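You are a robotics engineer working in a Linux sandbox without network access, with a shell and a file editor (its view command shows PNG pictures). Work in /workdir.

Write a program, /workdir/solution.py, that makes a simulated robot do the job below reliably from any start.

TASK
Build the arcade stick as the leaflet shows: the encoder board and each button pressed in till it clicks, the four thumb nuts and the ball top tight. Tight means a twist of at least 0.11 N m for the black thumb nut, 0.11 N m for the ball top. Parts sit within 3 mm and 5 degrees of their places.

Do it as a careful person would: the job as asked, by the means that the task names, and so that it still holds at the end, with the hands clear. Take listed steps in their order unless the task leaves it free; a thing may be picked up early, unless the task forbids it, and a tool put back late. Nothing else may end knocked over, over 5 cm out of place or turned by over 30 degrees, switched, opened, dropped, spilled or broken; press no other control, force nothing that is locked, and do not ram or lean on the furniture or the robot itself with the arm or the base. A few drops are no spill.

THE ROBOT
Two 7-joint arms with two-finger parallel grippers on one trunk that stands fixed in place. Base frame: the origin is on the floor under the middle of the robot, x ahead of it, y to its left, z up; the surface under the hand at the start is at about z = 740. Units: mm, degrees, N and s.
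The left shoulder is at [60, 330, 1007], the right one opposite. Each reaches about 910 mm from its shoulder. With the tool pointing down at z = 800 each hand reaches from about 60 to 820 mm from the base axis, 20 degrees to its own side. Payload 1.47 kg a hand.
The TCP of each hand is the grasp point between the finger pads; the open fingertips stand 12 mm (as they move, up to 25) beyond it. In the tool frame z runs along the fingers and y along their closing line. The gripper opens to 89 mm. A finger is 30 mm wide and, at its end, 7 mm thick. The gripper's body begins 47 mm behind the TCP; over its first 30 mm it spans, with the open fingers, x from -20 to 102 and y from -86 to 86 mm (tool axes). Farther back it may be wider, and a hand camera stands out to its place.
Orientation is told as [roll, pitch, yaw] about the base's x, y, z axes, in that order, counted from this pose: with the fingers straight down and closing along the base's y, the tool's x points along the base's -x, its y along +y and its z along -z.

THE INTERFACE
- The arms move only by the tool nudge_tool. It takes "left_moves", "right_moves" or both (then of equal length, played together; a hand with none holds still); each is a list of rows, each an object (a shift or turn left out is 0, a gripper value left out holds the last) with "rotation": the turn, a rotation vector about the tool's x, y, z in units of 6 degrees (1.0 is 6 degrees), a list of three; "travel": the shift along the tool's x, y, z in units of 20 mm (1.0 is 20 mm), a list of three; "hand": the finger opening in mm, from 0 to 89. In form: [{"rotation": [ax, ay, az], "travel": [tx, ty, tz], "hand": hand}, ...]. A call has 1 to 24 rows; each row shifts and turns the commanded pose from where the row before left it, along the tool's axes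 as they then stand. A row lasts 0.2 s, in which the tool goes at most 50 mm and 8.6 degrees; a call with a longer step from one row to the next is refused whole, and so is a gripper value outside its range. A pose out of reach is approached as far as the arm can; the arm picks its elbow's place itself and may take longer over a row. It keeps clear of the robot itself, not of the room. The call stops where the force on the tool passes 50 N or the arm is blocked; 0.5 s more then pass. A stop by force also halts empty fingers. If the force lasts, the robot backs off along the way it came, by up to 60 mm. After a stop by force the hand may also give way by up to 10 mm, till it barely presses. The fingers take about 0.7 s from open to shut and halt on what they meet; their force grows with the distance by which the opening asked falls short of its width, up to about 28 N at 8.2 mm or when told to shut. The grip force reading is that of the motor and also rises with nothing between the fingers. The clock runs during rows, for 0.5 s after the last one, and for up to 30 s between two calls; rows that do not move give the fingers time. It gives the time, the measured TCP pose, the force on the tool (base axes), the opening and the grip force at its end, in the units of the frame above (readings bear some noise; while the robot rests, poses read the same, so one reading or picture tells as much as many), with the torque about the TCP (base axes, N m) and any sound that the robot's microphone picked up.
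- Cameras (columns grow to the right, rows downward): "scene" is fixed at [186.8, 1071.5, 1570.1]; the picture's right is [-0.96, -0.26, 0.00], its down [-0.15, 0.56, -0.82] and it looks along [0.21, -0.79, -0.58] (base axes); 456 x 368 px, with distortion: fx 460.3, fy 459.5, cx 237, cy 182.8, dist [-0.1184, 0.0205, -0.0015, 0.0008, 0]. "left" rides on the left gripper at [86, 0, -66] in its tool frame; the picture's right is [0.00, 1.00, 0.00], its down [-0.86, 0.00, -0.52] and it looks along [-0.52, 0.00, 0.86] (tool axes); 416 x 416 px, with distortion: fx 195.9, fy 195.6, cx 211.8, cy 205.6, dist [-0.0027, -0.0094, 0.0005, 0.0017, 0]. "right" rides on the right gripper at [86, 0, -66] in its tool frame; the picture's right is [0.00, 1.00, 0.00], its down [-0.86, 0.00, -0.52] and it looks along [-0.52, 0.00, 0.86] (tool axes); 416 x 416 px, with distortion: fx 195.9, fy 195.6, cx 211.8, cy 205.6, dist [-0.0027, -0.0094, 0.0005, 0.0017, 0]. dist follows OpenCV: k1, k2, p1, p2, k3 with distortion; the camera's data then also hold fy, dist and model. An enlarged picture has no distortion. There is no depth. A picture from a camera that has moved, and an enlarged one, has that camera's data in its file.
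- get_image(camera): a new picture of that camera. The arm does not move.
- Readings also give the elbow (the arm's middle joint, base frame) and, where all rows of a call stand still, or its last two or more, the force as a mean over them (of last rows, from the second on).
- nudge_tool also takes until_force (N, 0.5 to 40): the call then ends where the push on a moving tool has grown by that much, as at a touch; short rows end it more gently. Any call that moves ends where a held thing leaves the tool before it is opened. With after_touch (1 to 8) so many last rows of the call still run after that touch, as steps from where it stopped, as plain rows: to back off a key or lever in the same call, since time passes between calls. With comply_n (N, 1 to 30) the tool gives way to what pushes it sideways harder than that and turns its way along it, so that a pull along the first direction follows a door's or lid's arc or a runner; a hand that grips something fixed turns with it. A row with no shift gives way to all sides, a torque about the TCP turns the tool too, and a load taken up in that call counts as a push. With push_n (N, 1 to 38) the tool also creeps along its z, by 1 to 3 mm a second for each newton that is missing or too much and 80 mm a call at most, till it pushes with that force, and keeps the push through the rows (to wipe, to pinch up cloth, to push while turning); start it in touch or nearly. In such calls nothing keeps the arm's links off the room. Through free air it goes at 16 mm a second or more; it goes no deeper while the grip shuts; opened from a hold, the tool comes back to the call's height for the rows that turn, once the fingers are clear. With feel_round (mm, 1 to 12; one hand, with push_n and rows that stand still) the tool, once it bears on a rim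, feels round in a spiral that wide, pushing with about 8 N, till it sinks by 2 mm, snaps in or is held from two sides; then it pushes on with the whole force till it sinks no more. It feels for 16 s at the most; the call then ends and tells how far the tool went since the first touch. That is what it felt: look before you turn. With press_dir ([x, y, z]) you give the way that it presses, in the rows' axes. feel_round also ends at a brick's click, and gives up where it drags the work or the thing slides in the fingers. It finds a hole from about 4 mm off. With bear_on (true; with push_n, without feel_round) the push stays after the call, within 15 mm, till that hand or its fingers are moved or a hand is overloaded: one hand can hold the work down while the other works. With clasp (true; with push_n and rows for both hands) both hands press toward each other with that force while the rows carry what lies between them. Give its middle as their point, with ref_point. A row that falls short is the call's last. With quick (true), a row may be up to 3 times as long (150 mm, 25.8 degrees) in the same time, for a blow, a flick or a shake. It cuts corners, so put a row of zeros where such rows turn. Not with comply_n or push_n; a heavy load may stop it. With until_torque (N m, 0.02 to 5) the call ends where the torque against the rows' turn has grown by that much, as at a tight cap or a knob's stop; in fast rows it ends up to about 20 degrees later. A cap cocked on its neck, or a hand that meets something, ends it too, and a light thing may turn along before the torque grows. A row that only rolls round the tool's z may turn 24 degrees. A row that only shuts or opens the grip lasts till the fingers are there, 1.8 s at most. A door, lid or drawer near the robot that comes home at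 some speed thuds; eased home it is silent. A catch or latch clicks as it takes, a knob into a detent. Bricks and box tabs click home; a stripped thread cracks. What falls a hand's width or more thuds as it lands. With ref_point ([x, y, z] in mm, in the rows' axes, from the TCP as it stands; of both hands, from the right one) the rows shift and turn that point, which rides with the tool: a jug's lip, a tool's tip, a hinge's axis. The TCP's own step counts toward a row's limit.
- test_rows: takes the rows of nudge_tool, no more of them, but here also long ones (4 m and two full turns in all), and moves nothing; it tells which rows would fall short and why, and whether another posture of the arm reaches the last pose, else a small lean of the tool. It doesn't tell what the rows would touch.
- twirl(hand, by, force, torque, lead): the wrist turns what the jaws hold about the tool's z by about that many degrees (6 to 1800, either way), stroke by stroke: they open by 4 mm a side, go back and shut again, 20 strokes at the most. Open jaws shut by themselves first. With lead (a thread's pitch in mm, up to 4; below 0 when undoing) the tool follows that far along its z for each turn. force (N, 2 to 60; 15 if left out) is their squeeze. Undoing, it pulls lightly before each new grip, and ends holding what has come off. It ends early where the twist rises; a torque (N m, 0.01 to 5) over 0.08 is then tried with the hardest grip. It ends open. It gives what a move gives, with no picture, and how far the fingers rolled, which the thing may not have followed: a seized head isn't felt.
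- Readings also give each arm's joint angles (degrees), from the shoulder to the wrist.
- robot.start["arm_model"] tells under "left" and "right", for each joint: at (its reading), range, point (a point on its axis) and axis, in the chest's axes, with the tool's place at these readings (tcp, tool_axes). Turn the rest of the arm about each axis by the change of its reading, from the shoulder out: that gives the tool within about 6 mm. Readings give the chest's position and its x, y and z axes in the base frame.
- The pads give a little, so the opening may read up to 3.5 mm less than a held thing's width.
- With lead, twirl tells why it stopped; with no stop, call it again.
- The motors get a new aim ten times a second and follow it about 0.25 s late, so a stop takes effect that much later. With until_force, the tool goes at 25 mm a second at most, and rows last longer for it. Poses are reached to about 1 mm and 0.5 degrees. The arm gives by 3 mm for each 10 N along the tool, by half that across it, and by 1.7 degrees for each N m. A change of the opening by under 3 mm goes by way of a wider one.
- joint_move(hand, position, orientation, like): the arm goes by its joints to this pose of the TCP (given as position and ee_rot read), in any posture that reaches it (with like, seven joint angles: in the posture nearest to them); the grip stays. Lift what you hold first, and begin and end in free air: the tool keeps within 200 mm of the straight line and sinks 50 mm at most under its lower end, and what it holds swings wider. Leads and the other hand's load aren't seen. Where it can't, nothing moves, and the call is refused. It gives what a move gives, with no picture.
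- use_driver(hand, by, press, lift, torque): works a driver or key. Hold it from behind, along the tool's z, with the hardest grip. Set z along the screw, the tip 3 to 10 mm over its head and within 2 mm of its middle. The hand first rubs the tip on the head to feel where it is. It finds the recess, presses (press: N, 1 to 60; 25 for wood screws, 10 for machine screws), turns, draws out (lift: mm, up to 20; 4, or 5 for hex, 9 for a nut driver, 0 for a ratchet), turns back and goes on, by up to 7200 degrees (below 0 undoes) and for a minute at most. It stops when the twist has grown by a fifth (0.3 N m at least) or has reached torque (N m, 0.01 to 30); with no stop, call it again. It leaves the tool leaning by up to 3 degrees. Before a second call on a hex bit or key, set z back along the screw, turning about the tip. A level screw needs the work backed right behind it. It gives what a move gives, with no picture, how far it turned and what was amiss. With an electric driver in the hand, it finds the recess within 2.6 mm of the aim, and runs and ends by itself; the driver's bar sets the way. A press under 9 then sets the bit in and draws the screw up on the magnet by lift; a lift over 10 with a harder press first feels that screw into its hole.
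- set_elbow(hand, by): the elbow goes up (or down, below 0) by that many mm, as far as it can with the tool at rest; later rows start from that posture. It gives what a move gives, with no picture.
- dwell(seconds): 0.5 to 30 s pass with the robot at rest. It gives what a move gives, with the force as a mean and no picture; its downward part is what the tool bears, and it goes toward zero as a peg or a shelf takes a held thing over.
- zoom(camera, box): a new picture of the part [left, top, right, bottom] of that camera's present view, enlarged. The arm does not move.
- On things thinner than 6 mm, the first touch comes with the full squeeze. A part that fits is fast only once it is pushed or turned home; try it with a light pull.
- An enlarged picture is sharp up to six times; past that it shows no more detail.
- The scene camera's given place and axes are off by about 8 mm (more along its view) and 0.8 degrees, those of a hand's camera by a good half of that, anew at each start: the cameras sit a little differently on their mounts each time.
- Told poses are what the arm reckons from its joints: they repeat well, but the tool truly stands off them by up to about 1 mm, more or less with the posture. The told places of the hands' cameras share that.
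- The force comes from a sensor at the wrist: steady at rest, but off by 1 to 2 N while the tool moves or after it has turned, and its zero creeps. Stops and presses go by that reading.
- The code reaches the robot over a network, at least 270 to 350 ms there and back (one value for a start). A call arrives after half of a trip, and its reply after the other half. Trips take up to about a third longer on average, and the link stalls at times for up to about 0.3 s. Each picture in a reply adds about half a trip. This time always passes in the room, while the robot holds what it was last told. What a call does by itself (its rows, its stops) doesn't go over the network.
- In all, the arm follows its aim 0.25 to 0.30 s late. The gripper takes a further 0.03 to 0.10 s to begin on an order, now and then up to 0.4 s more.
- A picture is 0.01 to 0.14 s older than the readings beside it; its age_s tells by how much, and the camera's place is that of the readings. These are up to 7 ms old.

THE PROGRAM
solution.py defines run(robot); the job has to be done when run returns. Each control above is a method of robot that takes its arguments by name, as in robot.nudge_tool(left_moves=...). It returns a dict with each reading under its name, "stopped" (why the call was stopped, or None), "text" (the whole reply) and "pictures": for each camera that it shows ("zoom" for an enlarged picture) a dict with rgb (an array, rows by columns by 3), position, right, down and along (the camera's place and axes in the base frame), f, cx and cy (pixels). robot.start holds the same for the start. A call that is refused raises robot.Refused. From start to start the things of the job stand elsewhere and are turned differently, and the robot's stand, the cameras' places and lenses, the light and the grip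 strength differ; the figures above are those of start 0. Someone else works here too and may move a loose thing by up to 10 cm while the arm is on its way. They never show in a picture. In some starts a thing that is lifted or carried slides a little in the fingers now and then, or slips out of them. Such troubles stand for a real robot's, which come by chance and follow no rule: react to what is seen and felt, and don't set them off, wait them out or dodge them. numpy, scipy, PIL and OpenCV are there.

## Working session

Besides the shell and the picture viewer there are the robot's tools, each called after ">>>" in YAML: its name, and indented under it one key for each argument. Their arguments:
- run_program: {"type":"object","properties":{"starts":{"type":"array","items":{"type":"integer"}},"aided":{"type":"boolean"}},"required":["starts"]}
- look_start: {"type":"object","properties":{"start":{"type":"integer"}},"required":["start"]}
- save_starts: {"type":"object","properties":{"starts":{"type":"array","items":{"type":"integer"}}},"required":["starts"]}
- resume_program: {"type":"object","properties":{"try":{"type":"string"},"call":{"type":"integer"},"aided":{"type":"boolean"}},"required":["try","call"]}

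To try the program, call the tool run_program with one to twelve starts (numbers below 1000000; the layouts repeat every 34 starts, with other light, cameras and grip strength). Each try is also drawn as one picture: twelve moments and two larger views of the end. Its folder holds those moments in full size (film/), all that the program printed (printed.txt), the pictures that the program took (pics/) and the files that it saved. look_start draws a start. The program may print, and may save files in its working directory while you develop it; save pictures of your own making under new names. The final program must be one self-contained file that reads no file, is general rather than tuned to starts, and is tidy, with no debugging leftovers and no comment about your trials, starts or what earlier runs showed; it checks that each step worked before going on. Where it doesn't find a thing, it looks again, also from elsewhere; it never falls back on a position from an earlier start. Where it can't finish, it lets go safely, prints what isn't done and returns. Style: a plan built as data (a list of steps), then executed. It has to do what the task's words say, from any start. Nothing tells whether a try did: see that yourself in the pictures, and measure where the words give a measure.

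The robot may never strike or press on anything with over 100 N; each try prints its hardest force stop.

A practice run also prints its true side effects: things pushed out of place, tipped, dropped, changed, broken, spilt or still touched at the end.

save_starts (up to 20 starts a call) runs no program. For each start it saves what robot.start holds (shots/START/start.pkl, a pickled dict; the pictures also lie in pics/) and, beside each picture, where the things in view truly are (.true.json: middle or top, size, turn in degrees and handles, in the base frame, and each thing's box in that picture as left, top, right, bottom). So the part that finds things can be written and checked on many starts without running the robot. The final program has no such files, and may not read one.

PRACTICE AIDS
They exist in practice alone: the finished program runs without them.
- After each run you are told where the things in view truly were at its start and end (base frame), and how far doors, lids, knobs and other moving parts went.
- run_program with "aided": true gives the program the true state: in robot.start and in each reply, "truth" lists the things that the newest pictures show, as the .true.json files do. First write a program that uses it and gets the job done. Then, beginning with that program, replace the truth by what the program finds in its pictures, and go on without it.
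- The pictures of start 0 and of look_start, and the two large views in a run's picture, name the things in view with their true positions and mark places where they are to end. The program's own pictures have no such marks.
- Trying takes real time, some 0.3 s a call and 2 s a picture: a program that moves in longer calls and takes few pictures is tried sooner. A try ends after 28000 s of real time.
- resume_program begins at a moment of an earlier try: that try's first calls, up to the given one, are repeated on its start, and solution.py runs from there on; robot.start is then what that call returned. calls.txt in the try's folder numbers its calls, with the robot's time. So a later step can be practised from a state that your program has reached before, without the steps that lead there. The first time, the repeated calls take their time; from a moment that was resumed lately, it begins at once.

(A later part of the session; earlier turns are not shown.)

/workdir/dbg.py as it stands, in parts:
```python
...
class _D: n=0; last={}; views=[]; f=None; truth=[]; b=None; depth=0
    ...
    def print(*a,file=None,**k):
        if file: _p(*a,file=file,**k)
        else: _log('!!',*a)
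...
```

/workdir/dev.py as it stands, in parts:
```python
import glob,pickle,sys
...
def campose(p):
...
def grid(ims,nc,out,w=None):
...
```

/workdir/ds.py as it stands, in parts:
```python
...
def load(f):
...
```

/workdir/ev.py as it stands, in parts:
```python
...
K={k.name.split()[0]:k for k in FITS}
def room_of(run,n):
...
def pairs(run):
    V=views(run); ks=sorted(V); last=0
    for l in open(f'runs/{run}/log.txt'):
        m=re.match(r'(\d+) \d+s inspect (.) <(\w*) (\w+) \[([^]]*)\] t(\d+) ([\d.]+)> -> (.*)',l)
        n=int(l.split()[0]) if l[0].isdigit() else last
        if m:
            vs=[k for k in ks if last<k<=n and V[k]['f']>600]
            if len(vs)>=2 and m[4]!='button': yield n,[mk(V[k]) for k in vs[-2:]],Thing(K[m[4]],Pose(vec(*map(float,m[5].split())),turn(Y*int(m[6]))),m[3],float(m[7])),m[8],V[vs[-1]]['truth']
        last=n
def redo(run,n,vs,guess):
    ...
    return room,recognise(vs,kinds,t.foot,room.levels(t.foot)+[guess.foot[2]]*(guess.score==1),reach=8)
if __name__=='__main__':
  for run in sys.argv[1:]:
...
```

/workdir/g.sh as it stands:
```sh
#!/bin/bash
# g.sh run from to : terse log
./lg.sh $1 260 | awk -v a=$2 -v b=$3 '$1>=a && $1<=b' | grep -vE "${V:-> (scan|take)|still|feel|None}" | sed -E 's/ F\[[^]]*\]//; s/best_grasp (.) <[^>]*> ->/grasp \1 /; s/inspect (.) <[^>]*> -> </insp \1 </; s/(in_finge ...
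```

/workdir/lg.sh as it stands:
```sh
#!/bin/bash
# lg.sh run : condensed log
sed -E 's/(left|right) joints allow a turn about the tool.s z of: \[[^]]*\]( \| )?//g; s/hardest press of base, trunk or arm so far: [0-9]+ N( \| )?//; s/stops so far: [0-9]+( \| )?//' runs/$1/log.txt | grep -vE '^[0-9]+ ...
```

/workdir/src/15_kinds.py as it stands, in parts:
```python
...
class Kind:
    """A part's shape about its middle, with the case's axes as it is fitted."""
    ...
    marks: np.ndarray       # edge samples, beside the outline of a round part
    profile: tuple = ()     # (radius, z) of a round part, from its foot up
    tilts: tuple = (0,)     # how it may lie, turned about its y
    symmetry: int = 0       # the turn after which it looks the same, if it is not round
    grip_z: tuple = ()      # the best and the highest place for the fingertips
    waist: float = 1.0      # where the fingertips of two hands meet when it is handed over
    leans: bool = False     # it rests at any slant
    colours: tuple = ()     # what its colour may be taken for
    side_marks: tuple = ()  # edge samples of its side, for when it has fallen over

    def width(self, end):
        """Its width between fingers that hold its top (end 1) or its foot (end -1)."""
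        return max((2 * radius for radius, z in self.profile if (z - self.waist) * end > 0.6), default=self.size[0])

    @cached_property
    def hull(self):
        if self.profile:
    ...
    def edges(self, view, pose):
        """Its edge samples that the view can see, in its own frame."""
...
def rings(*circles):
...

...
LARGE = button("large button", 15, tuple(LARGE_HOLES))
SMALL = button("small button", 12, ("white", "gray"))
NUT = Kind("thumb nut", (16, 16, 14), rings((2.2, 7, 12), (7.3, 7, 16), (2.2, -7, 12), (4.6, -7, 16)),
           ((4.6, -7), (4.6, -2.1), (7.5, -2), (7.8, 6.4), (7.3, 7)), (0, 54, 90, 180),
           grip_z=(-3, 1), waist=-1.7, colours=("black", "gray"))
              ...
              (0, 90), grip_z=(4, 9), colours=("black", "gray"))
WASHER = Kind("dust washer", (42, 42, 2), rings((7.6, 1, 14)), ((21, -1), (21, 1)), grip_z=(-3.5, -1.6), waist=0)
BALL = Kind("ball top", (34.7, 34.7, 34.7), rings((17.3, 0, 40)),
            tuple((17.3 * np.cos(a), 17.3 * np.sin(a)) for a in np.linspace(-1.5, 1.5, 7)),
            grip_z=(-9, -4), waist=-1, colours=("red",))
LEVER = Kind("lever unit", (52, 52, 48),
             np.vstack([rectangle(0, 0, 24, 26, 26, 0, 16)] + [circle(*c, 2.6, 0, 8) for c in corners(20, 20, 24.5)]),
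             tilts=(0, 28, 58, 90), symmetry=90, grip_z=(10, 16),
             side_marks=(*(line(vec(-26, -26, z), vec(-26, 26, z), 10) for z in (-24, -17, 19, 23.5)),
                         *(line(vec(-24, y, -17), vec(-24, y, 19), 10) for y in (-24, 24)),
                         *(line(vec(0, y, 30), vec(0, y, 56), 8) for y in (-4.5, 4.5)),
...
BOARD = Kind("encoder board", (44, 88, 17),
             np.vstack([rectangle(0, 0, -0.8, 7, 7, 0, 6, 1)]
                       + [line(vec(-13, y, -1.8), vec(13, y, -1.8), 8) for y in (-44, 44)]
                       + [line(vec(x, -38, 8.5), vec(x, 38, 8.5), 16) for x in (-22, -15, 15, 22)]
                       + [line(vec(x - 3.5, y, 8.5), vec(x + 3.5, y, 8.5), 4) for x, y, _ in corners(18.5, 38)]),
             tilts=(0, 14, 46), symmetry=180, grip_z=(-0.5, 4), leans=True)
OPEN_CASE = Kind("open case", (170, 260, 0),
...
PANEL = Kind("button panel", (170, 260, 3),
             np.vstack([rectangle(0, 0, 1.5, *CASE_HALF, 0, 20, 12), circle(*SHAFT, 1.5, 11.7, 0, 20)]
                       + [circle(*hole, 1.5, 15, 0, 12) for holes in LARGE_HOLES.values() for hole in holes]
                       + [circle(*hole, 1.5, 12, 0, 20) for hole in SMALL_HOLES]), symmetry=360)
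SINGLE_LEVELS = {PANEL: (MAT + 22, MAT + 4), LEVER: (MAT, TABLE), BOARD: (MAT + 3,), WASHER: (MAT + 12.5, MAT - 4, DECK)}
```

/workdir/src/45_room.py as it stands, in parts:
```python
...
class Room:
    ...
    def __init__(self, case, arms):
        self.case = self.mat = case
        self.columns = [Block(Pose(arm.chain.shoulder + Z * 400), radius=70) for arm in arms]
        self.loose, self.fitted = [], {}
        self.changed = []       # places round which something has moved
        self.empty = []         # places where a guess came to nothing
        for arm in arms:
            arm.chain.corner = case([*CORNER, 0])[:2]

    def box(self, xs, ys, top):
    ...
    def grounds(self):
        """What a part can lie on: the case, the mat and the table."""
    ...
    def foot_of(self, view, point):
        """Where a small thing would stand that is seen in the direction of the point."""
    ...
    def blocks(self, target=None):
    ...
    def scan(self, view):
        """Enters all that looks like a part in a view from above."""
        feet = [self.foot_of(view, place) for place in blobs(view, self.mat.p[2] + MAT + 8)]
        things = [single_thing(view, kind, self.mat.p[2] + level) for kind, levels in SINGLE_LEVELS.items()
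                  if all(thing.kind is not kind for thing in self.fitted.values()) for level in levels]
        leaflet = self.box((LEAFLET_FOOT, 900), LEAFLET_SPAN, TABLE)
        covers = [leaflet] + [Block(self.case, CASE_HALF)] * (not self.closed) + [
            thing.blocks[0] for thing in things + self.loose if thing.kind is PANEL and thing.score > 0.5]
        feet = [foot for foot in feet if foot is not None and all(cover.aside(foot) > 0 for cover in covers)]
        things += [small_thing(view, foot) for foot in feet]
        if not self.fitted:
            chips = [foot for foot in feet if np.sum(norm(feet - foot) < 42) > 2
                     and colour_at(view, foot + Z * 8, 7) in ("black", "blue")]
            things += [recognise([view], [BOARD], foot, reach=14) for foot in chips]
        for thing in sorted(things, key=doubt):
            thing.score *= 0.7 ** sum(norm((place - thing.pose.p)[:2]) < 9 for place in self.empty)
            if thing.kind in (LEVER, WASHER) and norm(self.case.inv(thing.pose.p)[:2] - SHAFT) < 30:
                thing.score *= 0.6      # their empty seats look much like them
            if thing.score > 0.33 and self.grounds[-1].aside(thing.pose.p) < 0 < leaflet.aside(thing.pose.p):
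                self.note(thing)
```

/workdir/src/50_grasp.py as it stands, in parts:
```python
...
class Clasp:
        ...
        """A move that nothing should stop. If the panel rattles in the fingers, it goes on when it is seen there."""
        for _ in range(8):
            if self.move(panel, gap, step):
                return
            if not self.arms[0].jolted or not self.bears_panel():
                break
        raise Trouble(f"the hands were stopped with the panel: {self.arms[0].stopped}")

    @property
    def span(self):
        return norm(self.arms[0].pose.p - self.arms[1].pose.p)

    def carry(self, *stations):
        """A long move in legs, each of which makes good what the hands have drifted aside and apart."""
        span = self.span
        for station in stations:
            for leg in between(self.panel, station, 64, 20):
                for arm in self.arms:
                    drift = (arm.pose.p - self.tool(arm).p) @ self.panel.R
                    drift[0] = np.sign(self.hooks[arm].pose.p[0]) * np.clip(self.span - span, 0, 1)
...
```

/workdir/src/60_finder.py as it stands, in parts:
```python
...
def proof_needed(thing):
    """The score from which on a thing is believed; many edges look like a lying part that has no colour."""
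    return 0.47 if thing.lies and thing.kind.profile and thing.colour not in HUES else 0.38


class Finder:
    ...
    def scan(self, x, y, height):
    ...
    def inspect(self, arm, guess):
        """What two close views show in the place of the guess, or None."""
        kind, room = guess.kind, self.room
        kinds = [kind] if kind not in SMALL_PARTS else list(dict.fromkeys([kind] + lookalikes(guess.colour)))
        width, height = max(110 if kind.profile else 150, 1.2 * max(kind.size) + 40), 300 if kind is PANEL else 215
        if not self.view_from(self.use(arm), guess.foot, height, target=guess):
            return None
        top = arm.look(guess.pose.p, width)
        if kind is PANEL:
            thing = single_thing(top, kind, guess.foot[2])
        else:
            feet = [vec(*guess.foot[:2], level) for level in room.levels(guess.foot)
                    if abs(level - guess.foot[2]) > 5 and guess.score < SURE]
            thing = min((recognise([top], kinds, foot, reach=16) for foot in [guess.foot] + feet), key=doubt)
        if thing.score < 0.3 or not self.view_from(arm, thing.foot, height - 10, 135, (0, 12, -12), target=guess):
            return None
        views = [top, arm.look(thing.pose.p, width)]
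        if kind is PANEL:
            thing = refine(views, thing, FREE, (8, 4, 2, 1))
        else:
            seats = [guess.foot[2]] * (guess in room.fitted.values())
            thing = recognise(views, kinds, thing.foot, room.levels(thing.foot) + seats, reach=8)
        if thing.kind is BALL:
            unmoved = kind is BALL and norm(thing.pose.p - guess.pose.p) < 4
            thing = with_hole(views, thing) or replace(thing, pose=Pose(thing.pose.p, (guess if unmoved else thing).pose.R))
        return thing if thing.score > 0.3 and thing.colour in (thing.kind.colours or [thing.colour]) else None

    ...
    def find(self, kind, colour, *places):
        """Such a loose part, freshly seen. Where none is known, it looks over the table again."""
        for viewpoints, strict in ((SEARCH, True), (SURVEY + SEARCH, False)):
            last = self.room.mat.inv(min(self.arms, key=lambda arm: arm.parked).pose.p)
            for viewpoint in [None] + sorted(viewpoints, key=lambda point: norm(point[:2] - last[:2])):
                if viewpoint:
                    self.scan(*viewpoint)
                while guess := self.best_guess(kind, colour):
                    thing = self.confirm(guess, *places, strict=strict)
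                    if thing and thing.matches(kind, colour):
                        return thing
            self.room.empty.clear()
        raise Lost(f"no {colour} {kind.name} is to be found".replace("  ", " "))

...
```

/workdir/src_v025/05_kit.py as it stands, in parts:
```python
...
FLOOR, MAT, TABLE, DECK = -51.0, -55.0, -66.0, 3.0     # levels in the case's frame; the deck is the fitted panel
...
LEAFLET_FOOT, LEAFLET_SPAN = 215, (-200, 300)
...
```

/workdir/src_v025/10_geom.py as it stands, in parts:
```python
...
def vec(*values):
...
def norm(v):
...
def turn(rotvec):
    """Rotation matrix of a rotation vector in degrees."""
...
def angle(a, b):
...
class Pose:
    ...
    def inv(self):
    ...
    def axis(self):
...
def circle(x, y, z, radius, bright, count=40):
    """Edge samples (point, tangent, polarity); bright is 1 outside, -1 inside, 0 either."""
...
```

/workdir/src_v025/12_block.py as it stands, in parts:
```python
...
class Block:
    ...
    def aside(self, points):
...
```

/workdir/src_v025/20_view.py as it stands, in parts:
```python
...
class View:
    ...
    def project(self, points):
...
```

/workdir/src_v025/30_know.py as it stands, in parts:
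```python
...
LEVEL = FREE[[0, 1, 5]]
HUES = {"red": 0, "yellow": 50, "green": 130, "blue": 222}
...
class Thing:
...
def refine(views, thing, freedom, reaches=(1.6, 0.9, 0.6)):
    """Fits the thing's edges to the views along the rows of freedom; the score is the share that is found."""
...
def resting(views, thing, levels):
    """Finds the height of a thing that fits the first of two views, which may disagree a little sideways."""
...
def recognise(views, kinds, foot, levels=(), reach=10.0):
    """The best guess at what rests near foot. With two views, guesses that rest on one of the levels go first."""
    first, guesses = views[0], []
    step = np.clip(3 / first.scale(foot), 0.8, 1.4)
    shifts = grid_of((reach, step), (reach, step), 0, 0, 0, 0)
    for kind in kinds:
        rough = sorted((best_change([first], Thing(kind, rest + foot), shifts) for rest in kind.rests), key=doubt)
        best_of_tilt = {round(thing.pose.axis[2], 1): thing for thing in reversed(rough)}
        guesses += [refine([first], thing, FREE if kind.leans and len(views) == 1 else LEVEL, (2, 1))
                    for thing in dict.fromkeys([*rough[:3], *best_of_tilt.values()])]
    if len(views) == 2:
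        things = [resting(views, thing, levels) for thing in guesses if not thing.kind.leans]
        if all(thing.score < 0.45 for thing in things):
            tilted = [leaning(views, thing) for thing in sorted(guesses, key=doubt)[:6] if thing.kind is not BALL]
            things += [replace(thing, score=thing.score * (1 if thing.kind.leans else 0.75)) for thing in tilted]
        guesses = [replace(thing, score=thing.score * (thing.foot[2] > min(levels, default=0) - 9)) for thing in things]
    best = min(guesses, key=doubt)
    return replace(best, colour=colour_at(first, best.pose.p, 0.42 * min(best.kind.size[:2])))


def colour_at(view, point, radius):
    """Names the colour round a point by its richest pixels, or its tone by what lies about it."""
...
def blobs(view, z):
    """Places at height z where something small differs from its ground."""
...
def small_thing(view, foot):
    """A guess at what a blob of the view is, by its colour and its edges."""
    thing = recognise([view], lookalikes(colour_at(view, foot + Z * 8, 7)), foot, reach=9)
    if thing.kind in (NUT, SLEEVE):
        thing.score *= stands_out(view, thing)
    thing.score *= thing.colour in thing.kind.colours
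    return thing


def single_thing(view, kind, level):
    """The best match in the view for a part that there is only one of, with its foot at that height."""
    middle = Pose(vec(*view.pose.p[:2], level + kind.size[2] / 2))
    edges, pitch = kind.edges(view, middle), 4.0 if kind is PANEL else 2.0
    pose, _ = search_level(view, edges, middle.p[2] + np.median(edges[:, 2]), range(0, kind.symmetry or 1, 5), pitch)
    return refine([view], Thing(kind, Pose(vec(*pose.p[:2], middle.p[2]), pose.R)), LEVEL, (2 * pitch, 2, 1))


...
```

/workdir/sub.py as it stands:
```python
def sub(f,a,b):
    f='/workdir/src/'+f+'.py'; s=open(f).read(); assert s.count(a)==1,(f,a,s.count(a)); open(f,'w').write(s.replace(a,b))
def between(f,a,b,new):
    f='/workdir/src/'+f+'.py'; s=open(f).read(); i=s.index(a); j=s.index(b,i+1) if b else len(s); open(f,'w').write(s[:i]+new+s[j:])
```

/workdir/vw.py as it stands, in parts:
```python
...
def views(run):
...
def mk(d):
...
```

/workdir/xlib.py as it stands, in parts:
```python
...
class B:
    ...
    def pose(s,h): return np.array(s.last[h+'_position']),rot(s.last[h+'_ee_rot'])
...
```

```bash
cd /workdir && export OMP_NUM_THREADS=1 OPENBLAS_NUM_THREADS=1 && cat > e.py <<'E'
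from sub import *
sub('45_room','''    @property
    def closed(self):
        return any(thing.kind is PANEL for thing in self.fitted.values())
''','''    def has(self, kind):
        return any(thing.kind is kind for thing in self.fitted.values())

    @property
    def closed(self):
        return self.has(PANEL)
''')
between('45_room','        feet = [self.foot_of(view, place)','        for thing in sorted(things, key=doubt):','''        things = [single_thing(view, kind, self.mat.p[2] + level)
                  for kind, levels in SINGLE_LEVELS.items() if not self.has(kind) for level in levels]
        leaflet = self.box((LEAFLET_FOOT, 900), LEAFLET_SPAN, TABLE)
        covers = [leaflet] + [thing.blocks[0] for thing in things + self.loose if thing.kind is PANEL and thing.score > 0.5]
        feet = [self.foot_of(view, place) for place in blobs(view, self.mat.p[2] + MAT + 8)]
        feet = [foot for foot in feet if foot is not None and all(cover.aside(foot) > 0 for cover in covers)]
        things += [small_thing(view, foot) for foot in feet if self.closed or self.grounds[0].aside(foot) > 0]
        if not self.has(BOARD):
            things += bulky_things(view, BOARD, feet, ("black", "blue"))
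        elif not self.has(LEVER):
            things += bulky_things(view, LEVER, feet, ("black", "gray", "white", "red"))
''')
sub('30_know','''def single_thing(''','''def bulky_things(view, kind, feet, colours):
    """Guesses at a part in any of its poses, where blobs crowd round one of these colours."""
    places = []
    for foot in feet:
        crowded, new = np.sum(norm(feet - foot) < 42) > 2, all(norm(foot - place) > 16 for place in places)
        if crowded and new and colour_at(view, foot + Z * 8, 7) in colours:
            places.append(foot)
    return [recognise([view], [kind], place, reach=20) for place in places]


def single_thing(''')
E
python3 e.py; cat > t.py <<'E'
from ev import *
import glob
for run in sys.argv[1:]:
    run=run[5:]; V=views(run); S=pickle.load(open(f'runs/{run}/states.pkl','rb')); st=list(S.values())[0]
    room=room_of(run,st['n']); old=sorted((t for t in room.loose if t.kind is BOARD),key=doubt); room.loose=[]; t0=time.process_time(); T=None
    for n in [k for k in V if k<=st['n']][-6:]:
        room.scan(mk(V[n])); T=([t for t in V[n]['truth'] if t['name']==BOARD.name] or [T])[0]
    new=sorted((t for t in room.loose if t.kind is BOARD),key=doubt)
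    f=lambda ts:[f"d{norm(t.pose.p-T['centre']):.0f} t{angle(t.pose.axis,Z):.0f} {t.score:.2f}" for t in ts[:2]]
    print(run[9:],f'{time.process_time()-t0:.0f}s t',T['tilt'],'old',f(old),'new',f(new),len(new),'likely',len(room.likely),'t137',sum(abs(angle(t.pose.axis,Z)-137)<5 for t in room.likely),flush=True)
E
ls -d runs/024_* | xargs -P2 -n6 timeout 570 python3 t.py
```

```text
28 66s t 21 old ['d1 t4 0.75', 'd774 t18 0.38'] new ['d1 t4 0.74', 'd774 t18 0.40'] 8 likely 21 t137 0
11 91s t 9 old ['d8 t6 0.52', 'd479 t3 0.38'] new ['d8 t8 0.49', 'd554 t45 0.42'] 5 likely 25 t137 0
3 75s t 13 old ['d8 t2 0.74', 'd230 t6 0.36'] new ['d8 t2 0.74', 'd524 t46 0.44'] 9 likely 24 t137 1
13 82s t 0 old ['d2 t3 0.77', 'd411 t17 0.40'] new ['d2 t2 0.78', 'd155 t47 0.47'] 10 likely 21 t137 0
32 68s t 0 old ['d4 t4 0.73', 'd269 t13 0.44'] new ['d4 t4 0.73', 'd416 t47 0.41'] 9 likely 22 t137 0
16 72s t 9 old ['d1 t10 0.73', 'd448 t0 0.39'] new ['d1 t10 0.75', 'd526 t43 0.45'] 13 likely 27 t137 1
33 69s t 0 old ['d3 t0 0.78', 'd359 t0 0.45'] new ['d3 t0 0.78', 'd359 t5 0.50'] 12 likely 35 t137 1
21 81s t 16 old ['d2 t9 0.61', 'd390 t17 0.40'] new ['d2 t8 0.60', 'd211 t49 0.46'] 10 likely 24 t137 0
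7 84s t 0 old ['d1 t2 0.74', 'd382 t0 0.41'] new ['d1 t2 0.73', 'd250 t47 0.48'] 10 likely 27 t137 0
22 86s t 9 old ['d1 t10 0.67', 'd485 t0 0.40'] new ['d1 t10 0.67', 'd261 t47 0.44'] 10 likely 27 t137 0
8 94s t 0 old ['d2 t4 0.72', 'd328 t11 0.39'] new ['d1 t5 0.71', 'd178 t47 0.48'] 12 likely 25 t137 1
24 95s t 18 old ['d3 t20 0.56', 'd90 t22 0.44'] new ['d3 t19 0.55', 'd550 t44 0.54'] 13 likely 25 t137 1
```

```bash
cd /workdir && export OMP_NUM_THREADS=1 OPENBLAS_NUM_THREADS=1 && W=150 V='> (take|recover|move_case)|REFUSED|still|feel|grasp' ./g.sh 025_start12 1300 1335 | sed -E 's/^([0-9]+) [0-9]+s/\1/'| head -14; python3 vw.py 4 300 025_start12:1313,1317 025_start5:1080,1422,1424,1600,1606,1612
```

```text
1300 insp L <black dust [335.9 -54.5 763.9] t0 0.88> TRUE[washer [-0.1 0.5 -0.1] t0] 
1307 > carry L [478.9 131.9 883.3]y60.3t0
1307 !! TESTDROP dust washer
1308 !! dust washer at (-4, 78): the dust washer has slipped out of the fingers
1308 !! at [364. -18. 842.]
1313 > scan -118.83 -72.37 290.00
1317 inspect L < dust [486.3 44.9 747.9] t0 0.78> -> None 
1317 > scan 3.21 -10.00 290.00
1321 inspect L < dust [494.7 -59.7 764.4] t0 0.35> -> None 
1321 > scan 0 0 290
1327 inspect L < dust [503.5 -22.3 747.9] t0 0.60> -> None 
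1327 > scan 0 200 290
1329 > scan 190 0 290
1331 > scan 190 200 290
```

View /workdir/my/m.png

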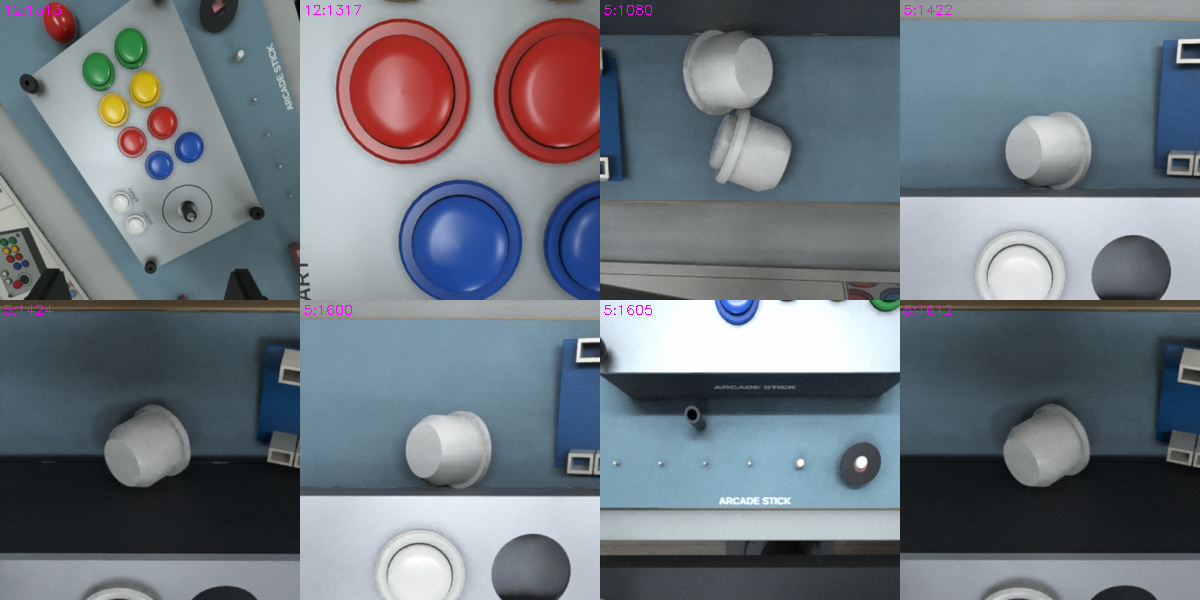

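```bash
cd /workdir && export OMP_NUM_THREADS=1 OPENBLAS_NUM_THREADS=1 && cat > e.py <<'E'
from sub import *
sub('15_kinds','''    side_marks: tuple = ()''','''    patch: tuple = ()       # the middle and the radius of the place that has this colour, if not all of it has
    side_marks: tuple = ()''')
sub('15_kinds','''((21, -1), (21, 1)), grip_z=(-3.5, -1.6), waist=0)''','''((21, -1), (21, 1)), (0, 35),
              grip_z=(-3.5, -1.6), waist=0, colours=("black", "gray"))''')
sub('15_kinds','''grip_z=(-0.5, 4), leans=True)''','''grip_z=(-0.5, 4), leans=True,
             colours=("blue",), patch=((0, 22, -2), 10))''')
sub('15_kinds','''SINGLE_LEVELS = {PANEL: (MAT + 22, MAT + 4), LEVER: (MAT, TABLE), BOARD: (MAT + 3,), WASHER: (MAT + 12.5, MAT - 4, DECK)}''','''
# For the parts that there is only one of: where they may lie level, and the colours that they show in any pose.
SINGLE_LEVELS = {PANEL: (MAT + 22, MAT + 4), LEVER: (MAT, TABLE), BOARD: (MAT + 3,), WASHER: (MAT + 12.5, MAT - 4, DECK)}
SINGLE_COLOURS = {BOARD: ("black", "blue"), LEVER: ("black", "gray", "white", "red"), WASHER: ("black", "gray")}''')
sub('30_know','''    best = min(guesses, key=doubt)
    return replace(best, colour=colour_at(first, best.pose.p, 0.42 * min(best.kind.size[:2])))
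''','''    return coloured(first, min(guesses, key=doubt))


def coloured(view, thing):
    """The thing with its colour named; it has no score if its kind cannot look so."""
    kind = thing.kind
    middle, radius = kind.patch or (np.zeros(3), 0.42 * min(kind.size[:2]))
    colour = colour_at(view, thing.pose(middle), radius)
    return replace(thing, colour=colour, score=thing.score * (colour in (kind.colours or [colour])))
''')
sub('30_know','''    thing.score *= thing.colour in thing.kind.colours
''','')
between('30_know','def bulky_things(','def single_thing(','''def large_things(view, kind, feet):
    """Guesses at a large part in any of its poses, at the blobs that may belong to it."""
    places = []
    for foot in feet:
        likely = kind.profile or np.sum(norm(feet - foot) < 42) > 2
        new = all(norm(foot - place) > 16 for place in places)
        if likely and new and colour_at(view, foot + Z * 8, 7) in SINGLE_COLOURS.get(kind, ()):
            places.append(foot)
    return [recognise([view], [kind], place, reach=20) for place in places]


''')
sub('30_know','''    return refine([view], Thing(kind, Pose(vec(*pose.p[:2], middle.p[2]), pose.R)), LEVEL, (2 * pitch, 2, 1))''','''    thing = Thing(kind, Pose(vec(*pose.p[:2], middle.p[2]), pose.R))
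    return coloured(view, refine([view], thing, LEVEL, (2 * pitch, 2, 1)))''')
sub('45_room','''        if not self.has(BOARD):
            things += bulky_things(view, BOARD, feet, ("black", "blue"))
        elif not self.has(LEVER):
            things += bulky_things(view, LEVER, feet, ("black", "gray", "white", "red"))
''','''        things += large_things(view, self.sought, feet)
''')
sub('45_room','''        self.changed = [] ''','''        self.sought = BOARD     # the kind of part that is needed next
        self.changed = [] ''')
sub('60_finder','''        return thing if thing.score > 0.3 and thing.colour in (thing.kind.colours or [thing.colour]) else None''','''        return thing if thing.score > 0.3 else None''')
sub('60_finder','''        for viewpoints, strict in''','''        self.room.sought = kind
        for viewpoints, strict in''')
sub('60_finder','''many edges look like a lying part that has no colour."""
    return 0.47 if thing.lies and thing.kind.profile and thing.colour not in HUES else 0.38''','''many edges look like a fallen part that has no colour."""
    return 0.47 if abs(thing.pose.axis[2]) < 0.9 and thing.colour not in HUES else 0.38''')
sub('30_know','''(1 if thing.kind.leans else 0.75)''','''(0.75 if thing.kind.profile else 1)''')
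E
python3 e.py; cat > t.py <<'E'
from ev import *
for run in sys.argv[1:]:
    run=run[5:]; c=0
    for n,vs,g,old,T in pairs(run):
        if run<'025' and g.kind in (LARGE,NUT,BALL) and ' t0 ' in old.split('>')[0]: continue
        room,t=redo(run,n,vs,g); c+=1
        m=re.match(r'<(\w*) (\w+) \[([^]]*)\] t(\d+) ([\d.]+)>',old)
        tr=[f"{x['name'].split()[-1]} t{x['tilt']} d{norm(t.pose(Z*22*(t.kind is LEVER))-x['centre']):.1f}" for x in T or [] if norm(t.pose.p-x['centre'])<(30 if t.kind is LEVER else 12)]
        ok=t.score>proof_needed(t)
        same=m and m[2]==t.kind.name.split()[0] and abs(float(m[5])-t.score)<.08 and (abs(int(m[4])-angle(t.pose.axis,Z))<6 or t.kind is BALL)
        if not same and (ok or m and float(m[5])>.42): print(run[1:3],run[9:],n,t.colour,t.kind.name.split()[0],*room.mat.inv(t.pose.p).round().astype(int),f't{angle(t.pose.axis,Z):.0f} {t.score:.2f} old',m and (m[1],m[2],m[4],m[5]),*tr,flush=True)
E
(ls -d runs/024_*; ls -d runs/025_start{5,9,10,12,14,17}) | xargs -P2 -n3 timeout 575 python3 t.py
```

```text
24 11 358 black thumb -230 29 -59 t180 0.61 old ('black', 'thumb', '180', '0.52') nut t180 d0.6
24 11 374 black thumb -218 -45 -58 t54 0.76 old ('black', 'thumb', '180', '0.36') nut t54 d0.2
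24 28 866 black thumb -74 118 10 t0 0.80 old None nut t0 d0.6
24 11 708 black thumb 20 -56 -7 t90 0.50 old ('black', 'shaft', '90', '0.30')
24 11 726 black thumb -218 -45 -58 t54 0.76 old ('black', 'thumb', '180', '0.37') nut t54 d0.2
24 11 768 black thumb -218 -45 -58 t54 0.75 old ('black', 'thumb', '90', '0.33') nut t54 d0.3
24 11 781 black thumb -218 -45 -58 t54 0.88 old None nut t54 d0.3
24 11 803 black thumb -218 -45 -58 t54 0.88 old ('black', 'thumb', '90', '0.36') nut t54 d0.5
24 11 1084 black thumb -218 -45 -58 t54 0.75 old ('black', 'thumb', '180', '0.35') nut t54 d0.4
24 11 1095 black thumb -218 -45 -58 t54 0.73 old ('black', 'thumb', '180', '0.32') nut t54 d0.2
24 11 1103 black thumb -218 -45 -58 t54 0.75 old ('black', 'thumb', '180', '0.35') nut t54 d0.2
24 11 1354 black thumb -218 -46 -58 t54 0.85 old ('black', 'thumb', '90', '0.39') nut t54 d0.2
24 11 1404 black thumb -218 -45 -58 t54 0.75 old ('black', 'thumb', '180', '0.37') nut t54 d0.2
24 11 1415 black thumb -218 -45 -58 t54 0.74 old ('black', 'thumb', '180', '0.36') nut t54 d0.4
24 11 1441 black thumb -218 -46 -58 t54 0.74 old ('black', 'thumb', '180', '0.33') nut t54 d0.1
Still running in the background as job /tmp/bash_jobs.1000/d49f63a85cc7 (pid 10018).
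```

```bash
cd /workdir && tail -n +16 /tmp/bash_jobs.1000/d49f63a85cc7/stdout | tr -d "(),'" | cut -c1-110 | head -70; tail -3 /tmp/bash_jobs.1000/d49f63a85cc7/stderr
```

```text
25 12 184 black thumb -168 180 -48 t0 0.74 old black thumb 0 0.63 nut t0 d0.3
25 12 204 black thumb -126 152 -48 t0 0.71 old black thumb 0 0.63 nut t0 d0.3
25 17 249 black thumb -26 164 -48 t0 0.76 old black thumb 0 0.65 nut t0 d0.5
25 12 336 black thumb 21 151 -47 t90 0.69 old black thumb 0 0.67 nut t90 d1.1
25 17 363 black thumb -111 13 -48 t0 0.80 old black thumb 0 0.71 nut t0 d0.5
25 12 354 black thumb 21 151 -47 t90 0.68 old black thumb 0 0.67 nut t90 d1.1
25 17 394 black thumb -233 -93 -59 t180 0.65 old black thumb 180 0.53 nut t180 d0.2
25 17 458 black thumb 73 -118 15 t0 0.51 old black thumb 0 0.43 nut t0 d1.2
25 14 569 black thumb -226 124 -59 t180 0.70 old black thumb 180 0.60 nut t180 d0.8
25 14 607 black thumb -189 -38 -47 t90 0.78 old black thumb 90 0.70 nut t90 d0.7
25 17 606 black thumb -104 -213 -48 t0 0.65 old black thumb 0 0.57 nut t0 d0.1
25 17 785 blue large -167 -189 -38 t137 0.52 old blue large 145 0.48 button t146 d1.9
25 17 1084 green large -48 -304 -42 t180 0.60 old green large 0 0.62
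25 14 821 black thumb -58 -193 -47 t90 0.73 old black thumb 90 0.64 nut t90 d0.8
25 5 465 black thumb -228 230 -59 t180 0.69 old black thumb 180 0.58 nut t180 d0.8
25 14 1486 black dust -143 -124 -42 t35 0.80 old black dust 34 0.43 washer t34 d1.1
25 5 807 yellow large -127 -83 -38 t137 0.54 old yellow large 82 0.32 button t133 d1.3
25 5 1235 white small 99 52 -40 t137 0.63 old None
25 5 1424 white small 98 51 -40 t137 0.63 old None
25 5 1602 white small 98 51 -40 t137 0.66 old None
25 5 1612 white small 99 51 -40 t137 0.62 old gray small 82 0.32
25 5 1662 black thumb -157 -315 -47 t90 0.79 old black thumb 90 0.66 nut t90 d0.8
25 9 607 black thumb 119 -171 -47 t90 0.70 old black thumb 90 0.60 nut t90 d1.2
25 9 686 black thumb -110 95 -48 t0 0.76 old black thumb 0 0.68 nut t0 d0.3
25 9 1577 gray thumb -190 -24 -45 t90 0.33 old gray thumb 90 0.47
25 9 2142 black dust -42 -224 -54 t0 0.58 old black dust 0 0.71 washer t0 d0.4
```

```bash
cd /workdir && export OMP_NUM_THREADS=1 OPENBLAS_NUM_THREADS=1 && W=150 ./g.sh 025_start17 1080 1110 | head -8; cat > t.py <<'E'
from ev import *
run='025_start17'
for n,vs,g,old,T in pairs(run):
    if n!=1084: continue
    room,t=redo(run,n,vs,g); ims=[]
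    for tl in (0,180):
        k=replace(LARGE,tilts=(tl,)); q=recognise(vs,[k],t.foot,room.levels(t.foot),reach=8); print(tl,q.pose.p,q.score)
    grid([np.uint8(v.rgb) for v in vs],2,'my/m.png')
E
python3 t.py
```

```text
1080 2248s > move_case [433.7 104.4 806.1]y0.4t0
1080 2248s ===== green large button at (-31, -97) cpu 262
1084 2254s insp L <green large [386.9 -198.7 764.1] t0 0.62> 
1084 2254s grasp L G([386.9 -198.7 789.4]y135.2t0 c0.1 gap14.5 o44) 
1091 2270s > carry L [403.4 7. 862.6]y135.2t0
1094 2276s in_fingers v1094 <green large [402.9 7.1 835.8] t1 0.81> 
1105 2298s probe L [403.4 7. 816.9] 15 3 -> 1.55 
1106 2300s nudge_tool heard: snap 
0 [ 386.89 -198.73  764.13] 0.5746356878683077
180 [ 387.06 -199.05  764.13] 0.6060023161884223
```

View /workdir/my/m.png

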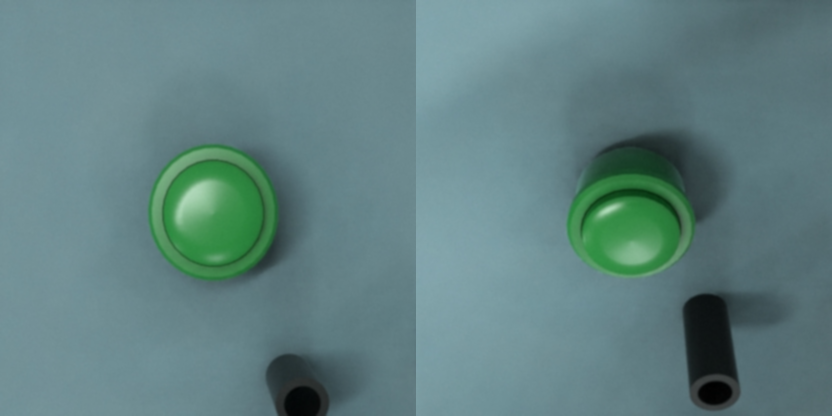

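```bash
cd /workdir && export OMP_NUM_THREADS=1 OPENBLAS_NUM_THREADS=1 && cat > bt.py <<'E'
from ev import *
import glob,os
def data():
    if os.path.exists('my/bt.pkl'): return pickle.load(open('my/bt.pkl','rb'))
    out=[]
    for run in sorted(glob.glob('runs/02[45]_*')):
        run=run[5:]; V=views(run); ks=sorted(V)
        for l in open(f'runs/{run}/log.txt'):
            m=re.match(r'(\d+) \d+s inspect .*-> <(\w*) (large|small|thumb) \[([^]]*)\] t(0|180) ([\d.]+)>',l)
            if m and float(m[6])>.45 and float(m[4].split()[2])<790:
                n=int(m[1]); out.append((run,n,m[2],m[3],[float(x) for x in m[4].split()],int(m[5]),[V[k] for k in ks if k<=n][-2:]))
    pickle.dump(out,open('my/bt.pkl','wb')); return out
def margins(KK,rest=resting):
    res=[]
    for run,n,c,k,p,t,ds in data():
        if k not in KK: continue
        vs=[mk(d) for d in ds]; s=[rest(vs,refine(vs[:1],Thing(KK[k],Pose(vec(*p),turn(Y*tl))),LEVEL,(2,1)),[p[2]-KK[k].size[2]/2]).score for tl in (t,180-t)]
        res.append((s[0]-s[1],s[0],run[1:3]+'_'+run[9:],n,c,k,t))
    for k in KK:
      for t in (0,180):
        r=sorted(x for x in res if x[5]==k and x[6]==t)
        if r: print(k,t,len(r),f'mean {np.mean([x[1] for x in r]):.2f} margin {np.mean([x[0] for x in r]):.2f}',[f'{x[0]:.2f} {x[2]}:{x[3]} {x[4]}' for x in r[:5]])
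if __name__=='__main__':
    margins({'large':LARGE,'small':SMALL,'thumb':NUT})
    ims=[]
    D=data()
    for run,n,c,k,p,t,ds in [d for d in D if d[1]==1084]+[d for d in D if d[3]=='large' and d[5]==180][:1]+[d for d in D if d[2]=='yellow'][:1]+[d for d in D if d[3]=='small'][:1]:
        vs=[mk(d) for d in ds]; th=Thing(K[k],Pose(vec(*p),turn(Y*t)))
        for v in vs:
            q=refine([v],th,LEVEL); uv=v.project(q.pose.p); o=(uv-90).astype(int); S=300/180
            im=cv2.resize(np.uint8(np.clip(v.tones,0,255))[o[1]:o[1]+180,o[0]:o[0]+180],(300,300),interpolation=cv2.INTER_CUBIC)
            for a in (v.project(q.pose(q.kind.edges(v,q.pose)[:,:3]))-o+.5)*S-.5: cv2.circle(im,tuple(np.round(a).astype(int).tolist()),1,(255,0,255),-1)
            ims.append(im)
    grid(ims,4,'my/m.png')
E
python3 bt.py
```

```text
large 0 127 mean 0.73 margin 0.22 ['-0.02 25_17:1084 green', '0.02 25_9:1054 red', '0.02 25_4:863 green', '0.03 24_28:527 red', '0.06 25_9:901 blue']
large 180 7 mean 0.62 margin 0.23 ['0.01 24_24:703 green', '0.19 24_24:445 blue', '0.19 25_17:887 blue', '0.22 25_15:873 yellow', '0.31 25_5:832 yellow']
small 0 39 mean 0.76 margin 0.28 ['0.19 24_28:754 white', '0.21 25_14:279 white', '0.24 25_17:1278 white', '0.24 25_14:1388 white', '0.25 25_17:1161 white']
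small 180 5 mean 0.67 margin 0.31 ['0.23 25_15:1096 white', '0.26 25_12:1039 white', '0.34 25_14:1274 white', '0.35 25_5:1122 white', '0.36 25_12:1019 white']
thumb 0 132 mean 0.72 margin 0.36 ['0.21 25_15:280 gray', '0.23 25_15:337 gray', '0.23 25_15:298 black', '0.24 24_32:240 gray', '0.25 24_33:235 black']
thumb 180 17 mean 0.72 margin 0.27 ['0.20 24_11:358 black', '0.23 25_14:630 black', '0.24 25_2:339 black', '0.25 25_2:377 black', '0.25 25_2:455 black']
```

View /workdir/my/m.png

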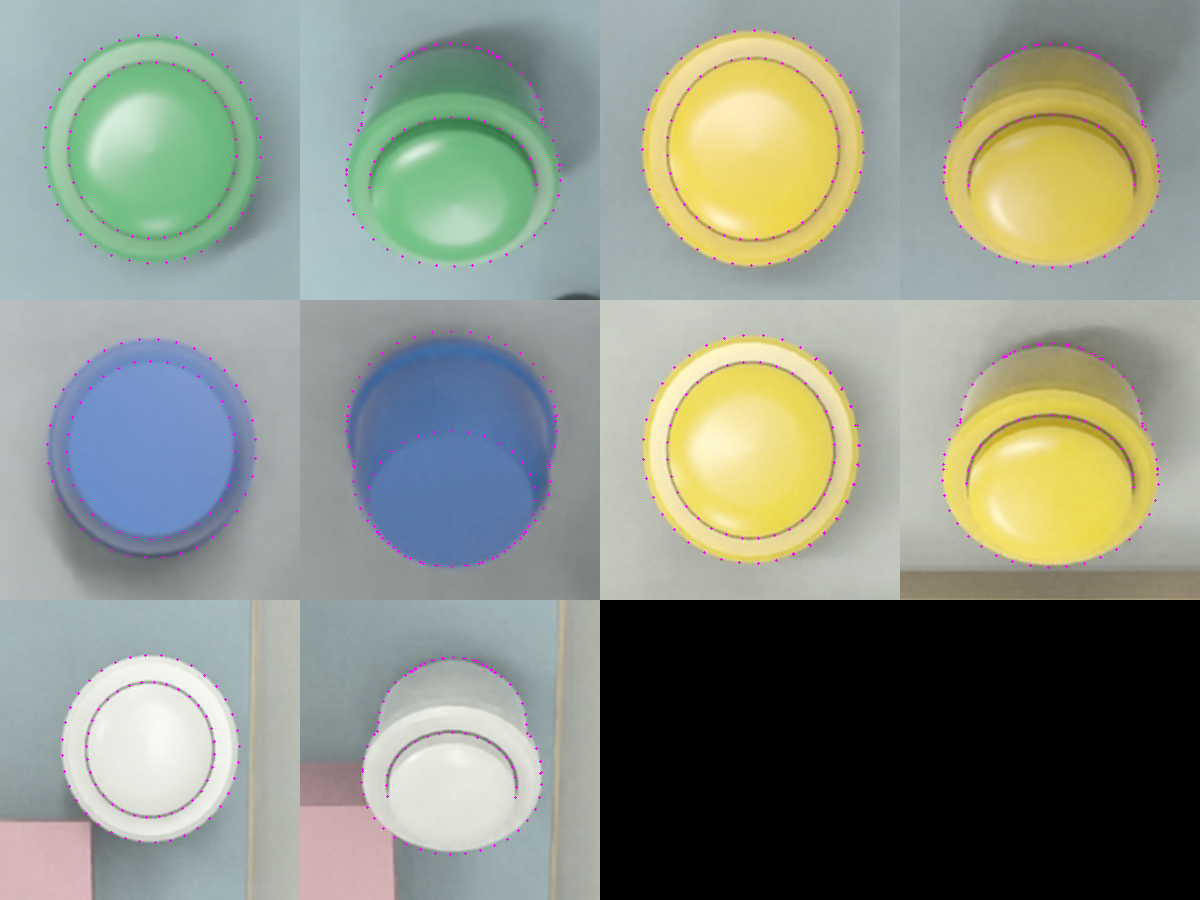

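```bash
cd /workdir && export OMP_NUM_THREADS=1 OPENBLAS_NUM_THREADS=1 && cat > t.py <<'E'
from bt import *
k=sys.argv[1]; R={'large':15,'small':12}[k]
def btn(P):
    fl,z0,z1,rr,rz,ft,bz,mz=P
    prof=((R+ft,-13),(R-.2,bz),(R-.2,z0-.1),(R+fl,z0),(R+fl,z1),(R-2.4,z1+.1),(R-2.4,12),(R-9,13))
    return Kind(k,(2*R+3,2*R+3,26),rings((R+rr,rz,32),(R+ft,-13,32),(R+fl,mz,32)),prof)
D=[d for d in data() if d[3]==k]
hard=[d for d in D if d[1] in (1084,1054,863,527,901) or d[5]==180]
S=[([mk(x) for x in d[6]],d[4],d[5]) for d in hard+D[::len(D)//14]]
def ev(P):
    K=btn(P); return np.mean([resting(vs,refine(vs[:1],Thing(K,Pose(vec(*p),turn(Y*t))),LEVEL,(2,1)),[p[2]-13]).score for vs,p,t in S])
P=vec(1.6,5.4,8.2,-2.2,9,-2.6,-8,6.5); st=vec(.2,.6,.5,.2,.5,.25,2,1); b=ev(P); print(b)
for it in range(2):
    for i in range(8):
        for s in (-1,1):
            ok=False
            while True:
                Q=P.copy(); Q[i]+=s*st[i]; e=ev(Q)
                if e>b+.002: P,b,ok=Q,e,True
                else: break
            if ok: break
    st/=2
print(k,P.round(2),b); margins({k:btn(P)})
E
echo large small | xargs -n1 -P2 timeout 550 python3 t.py
```

```text
0.70517635269441
small [ 1.7   4.8   7.2  -2.5   9.   -2.98 -8.    7.5 ] 0.9124751594493127
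small 0 39 mean 0.90 margin 0.46 ['0.38 24_28:754 white', '0.38 25_9:1338 white', '0.39 25_14:717 white', '0.41 25_5:1167 white', '0.41 25_9:1426 white']
small 180 5 mean 0.92 margin 0.64 ['0.57 25_14:1274 white', '0.61 25_12:1039 white', '0.63 25_15:1096 white', '0.68 25_5:1122 white', '0.70 25_12:1019 white']
0.6720710468636675
large [ 1.6   5.4   6.7  -2.    8.25 -2.85 -8.    7.  ] 0.8063691195255497
large 0 127 mean 0.82 margin 0.34 ['0.09 25_2:549 red', '0.10 25_15:962 green', '0.13 25_17:1114 green', '0.13 25_17:1084 green', '0.13 25_4:863 green']
large 180 7 mean 0.77 margin 0.41 ['-0.08 24_24:703 green', '0.38 24_24:445 blue', '0.40 24_28:631 yellow', '0.43 25_15:873 yellow', '0.58 25_5:832 yellow']
```

```bash
cd /workdir && export OMP_NUM_THREADS=1 OPENBLAS_NUM_THREADS=1 && sed -i '/^P=vec/,$d' t.py && cat >> t.py <<'E'
for P in eval(sys.argv[2]): print(P); margins({k:btn(P)})
E
(python3 t.py large '[(1.6,5,7.1,-2.5,9,-2.95,-8,7.2),(1.5,5,7.1,-2.5,8,-2.95,-8,7.2)]' > my/a.txt & python3 t.py small '[(1.6,5,7.1,-2.5,9,-2.95,-8,7.2),(1.5,5,7.1,-2.5,8,-2.95,-8,7.2),(1.6,5,7.1,-2,8.2,-2.95,-8,7.2)]' | cut -c1-90; wait; cat my/a.txt); W=130 ./g.sh 024_start24 699 760 | grep -E 'insp|!!|hand_over'
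```

```text
(1.6, 5, 7.1, -2.5, 9, -2.95, -8, 7.2)
small 0 39 mean 0.88 margin 0.44 ['0.32 24_28:754 white', '0.36 25_5:1055 white', '0.38 25
small 180 5 mean 0.91 margin 0.60 ['0.52 25_15:1096 white', '0.57 25_12:1039 white', '0.59
(1.5, 5, 7.1, -2.5, 8, -2.95, -8, 7.2)
small 0 39 mean 0.80 margin 0.35 ['0.14 24_28:754 white', '0.22 25_15:1022 white', '0.26 2
small 180 5 mean 0.84 margin 0.55 ['0.44 25_15:1096 white', '0.51 25_12:1039 white', '0.55
(1.6, 5, 7.1, -2, 8.2, -2.95, -8, 7.2)
small 0 39 mean 0.88 margin 0.43 ['0.30 24_28:754 white', '0.36 25_15:1022 white', '0.36 2
small 180 5 mean 0.91 margin 0.63 ['0.52 25_15:1096 white', '0.60 25_14:1274 white', '0.65
(1.6, 5, 7.1, -2.5, 9, -2.95, -8, 7.2)
large 0 127 mean 0.72 margin 0.26 ['-0.06 25_4:546 blue', '0.00 25_2:580 red', '0.02 25_12:935 green', '0.04 25_2:864 green', '0.06 24_33:827 red']
large 180 7 mean 0.78 margin 0.42 ['-0.10 24_24:703 green', '0.46 25_17:887 blue', '0.47 25_15:873 yellow', '0.47 24_28:631 yellow', '0.50 24_24:445 blue']
(1.5, 5, 7.1, -2.5, 8, -2.95, -8, 7.2)
large 0 127 mean 0.74 margin 0.28 ['0.05 25_4:546 blue', '0.07 25_2:580 red', '0.08 25_4:602 blue', '0.10 25_9:1263 green', '0.11 25_4:584 blue']
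large 180 7 mean 0.72 margin 0.36 ['-0.24 24_24:703 green', '0.40 24_28:631 yellow', '0.40 24_7:477 blue', '0.40 25_15:873 yellow', '0.46 25_17:887 blue']
703 1765s insp R <green large [469.2 -145.5 764. ] t180 0.59> TRUE[button [1.2 -1.5 0. ] t0] 
709 1777s !! green large button at (8, -97): the fingers did not close on the large button
718 1791s insp R <green large [469. -145.1 764. ] t0 0.70> TRUE[button [1. -1.1 0. ] t0] 
748 1845s insp L <white small [380.5 -162. 764. ] t0 0.78> 
```

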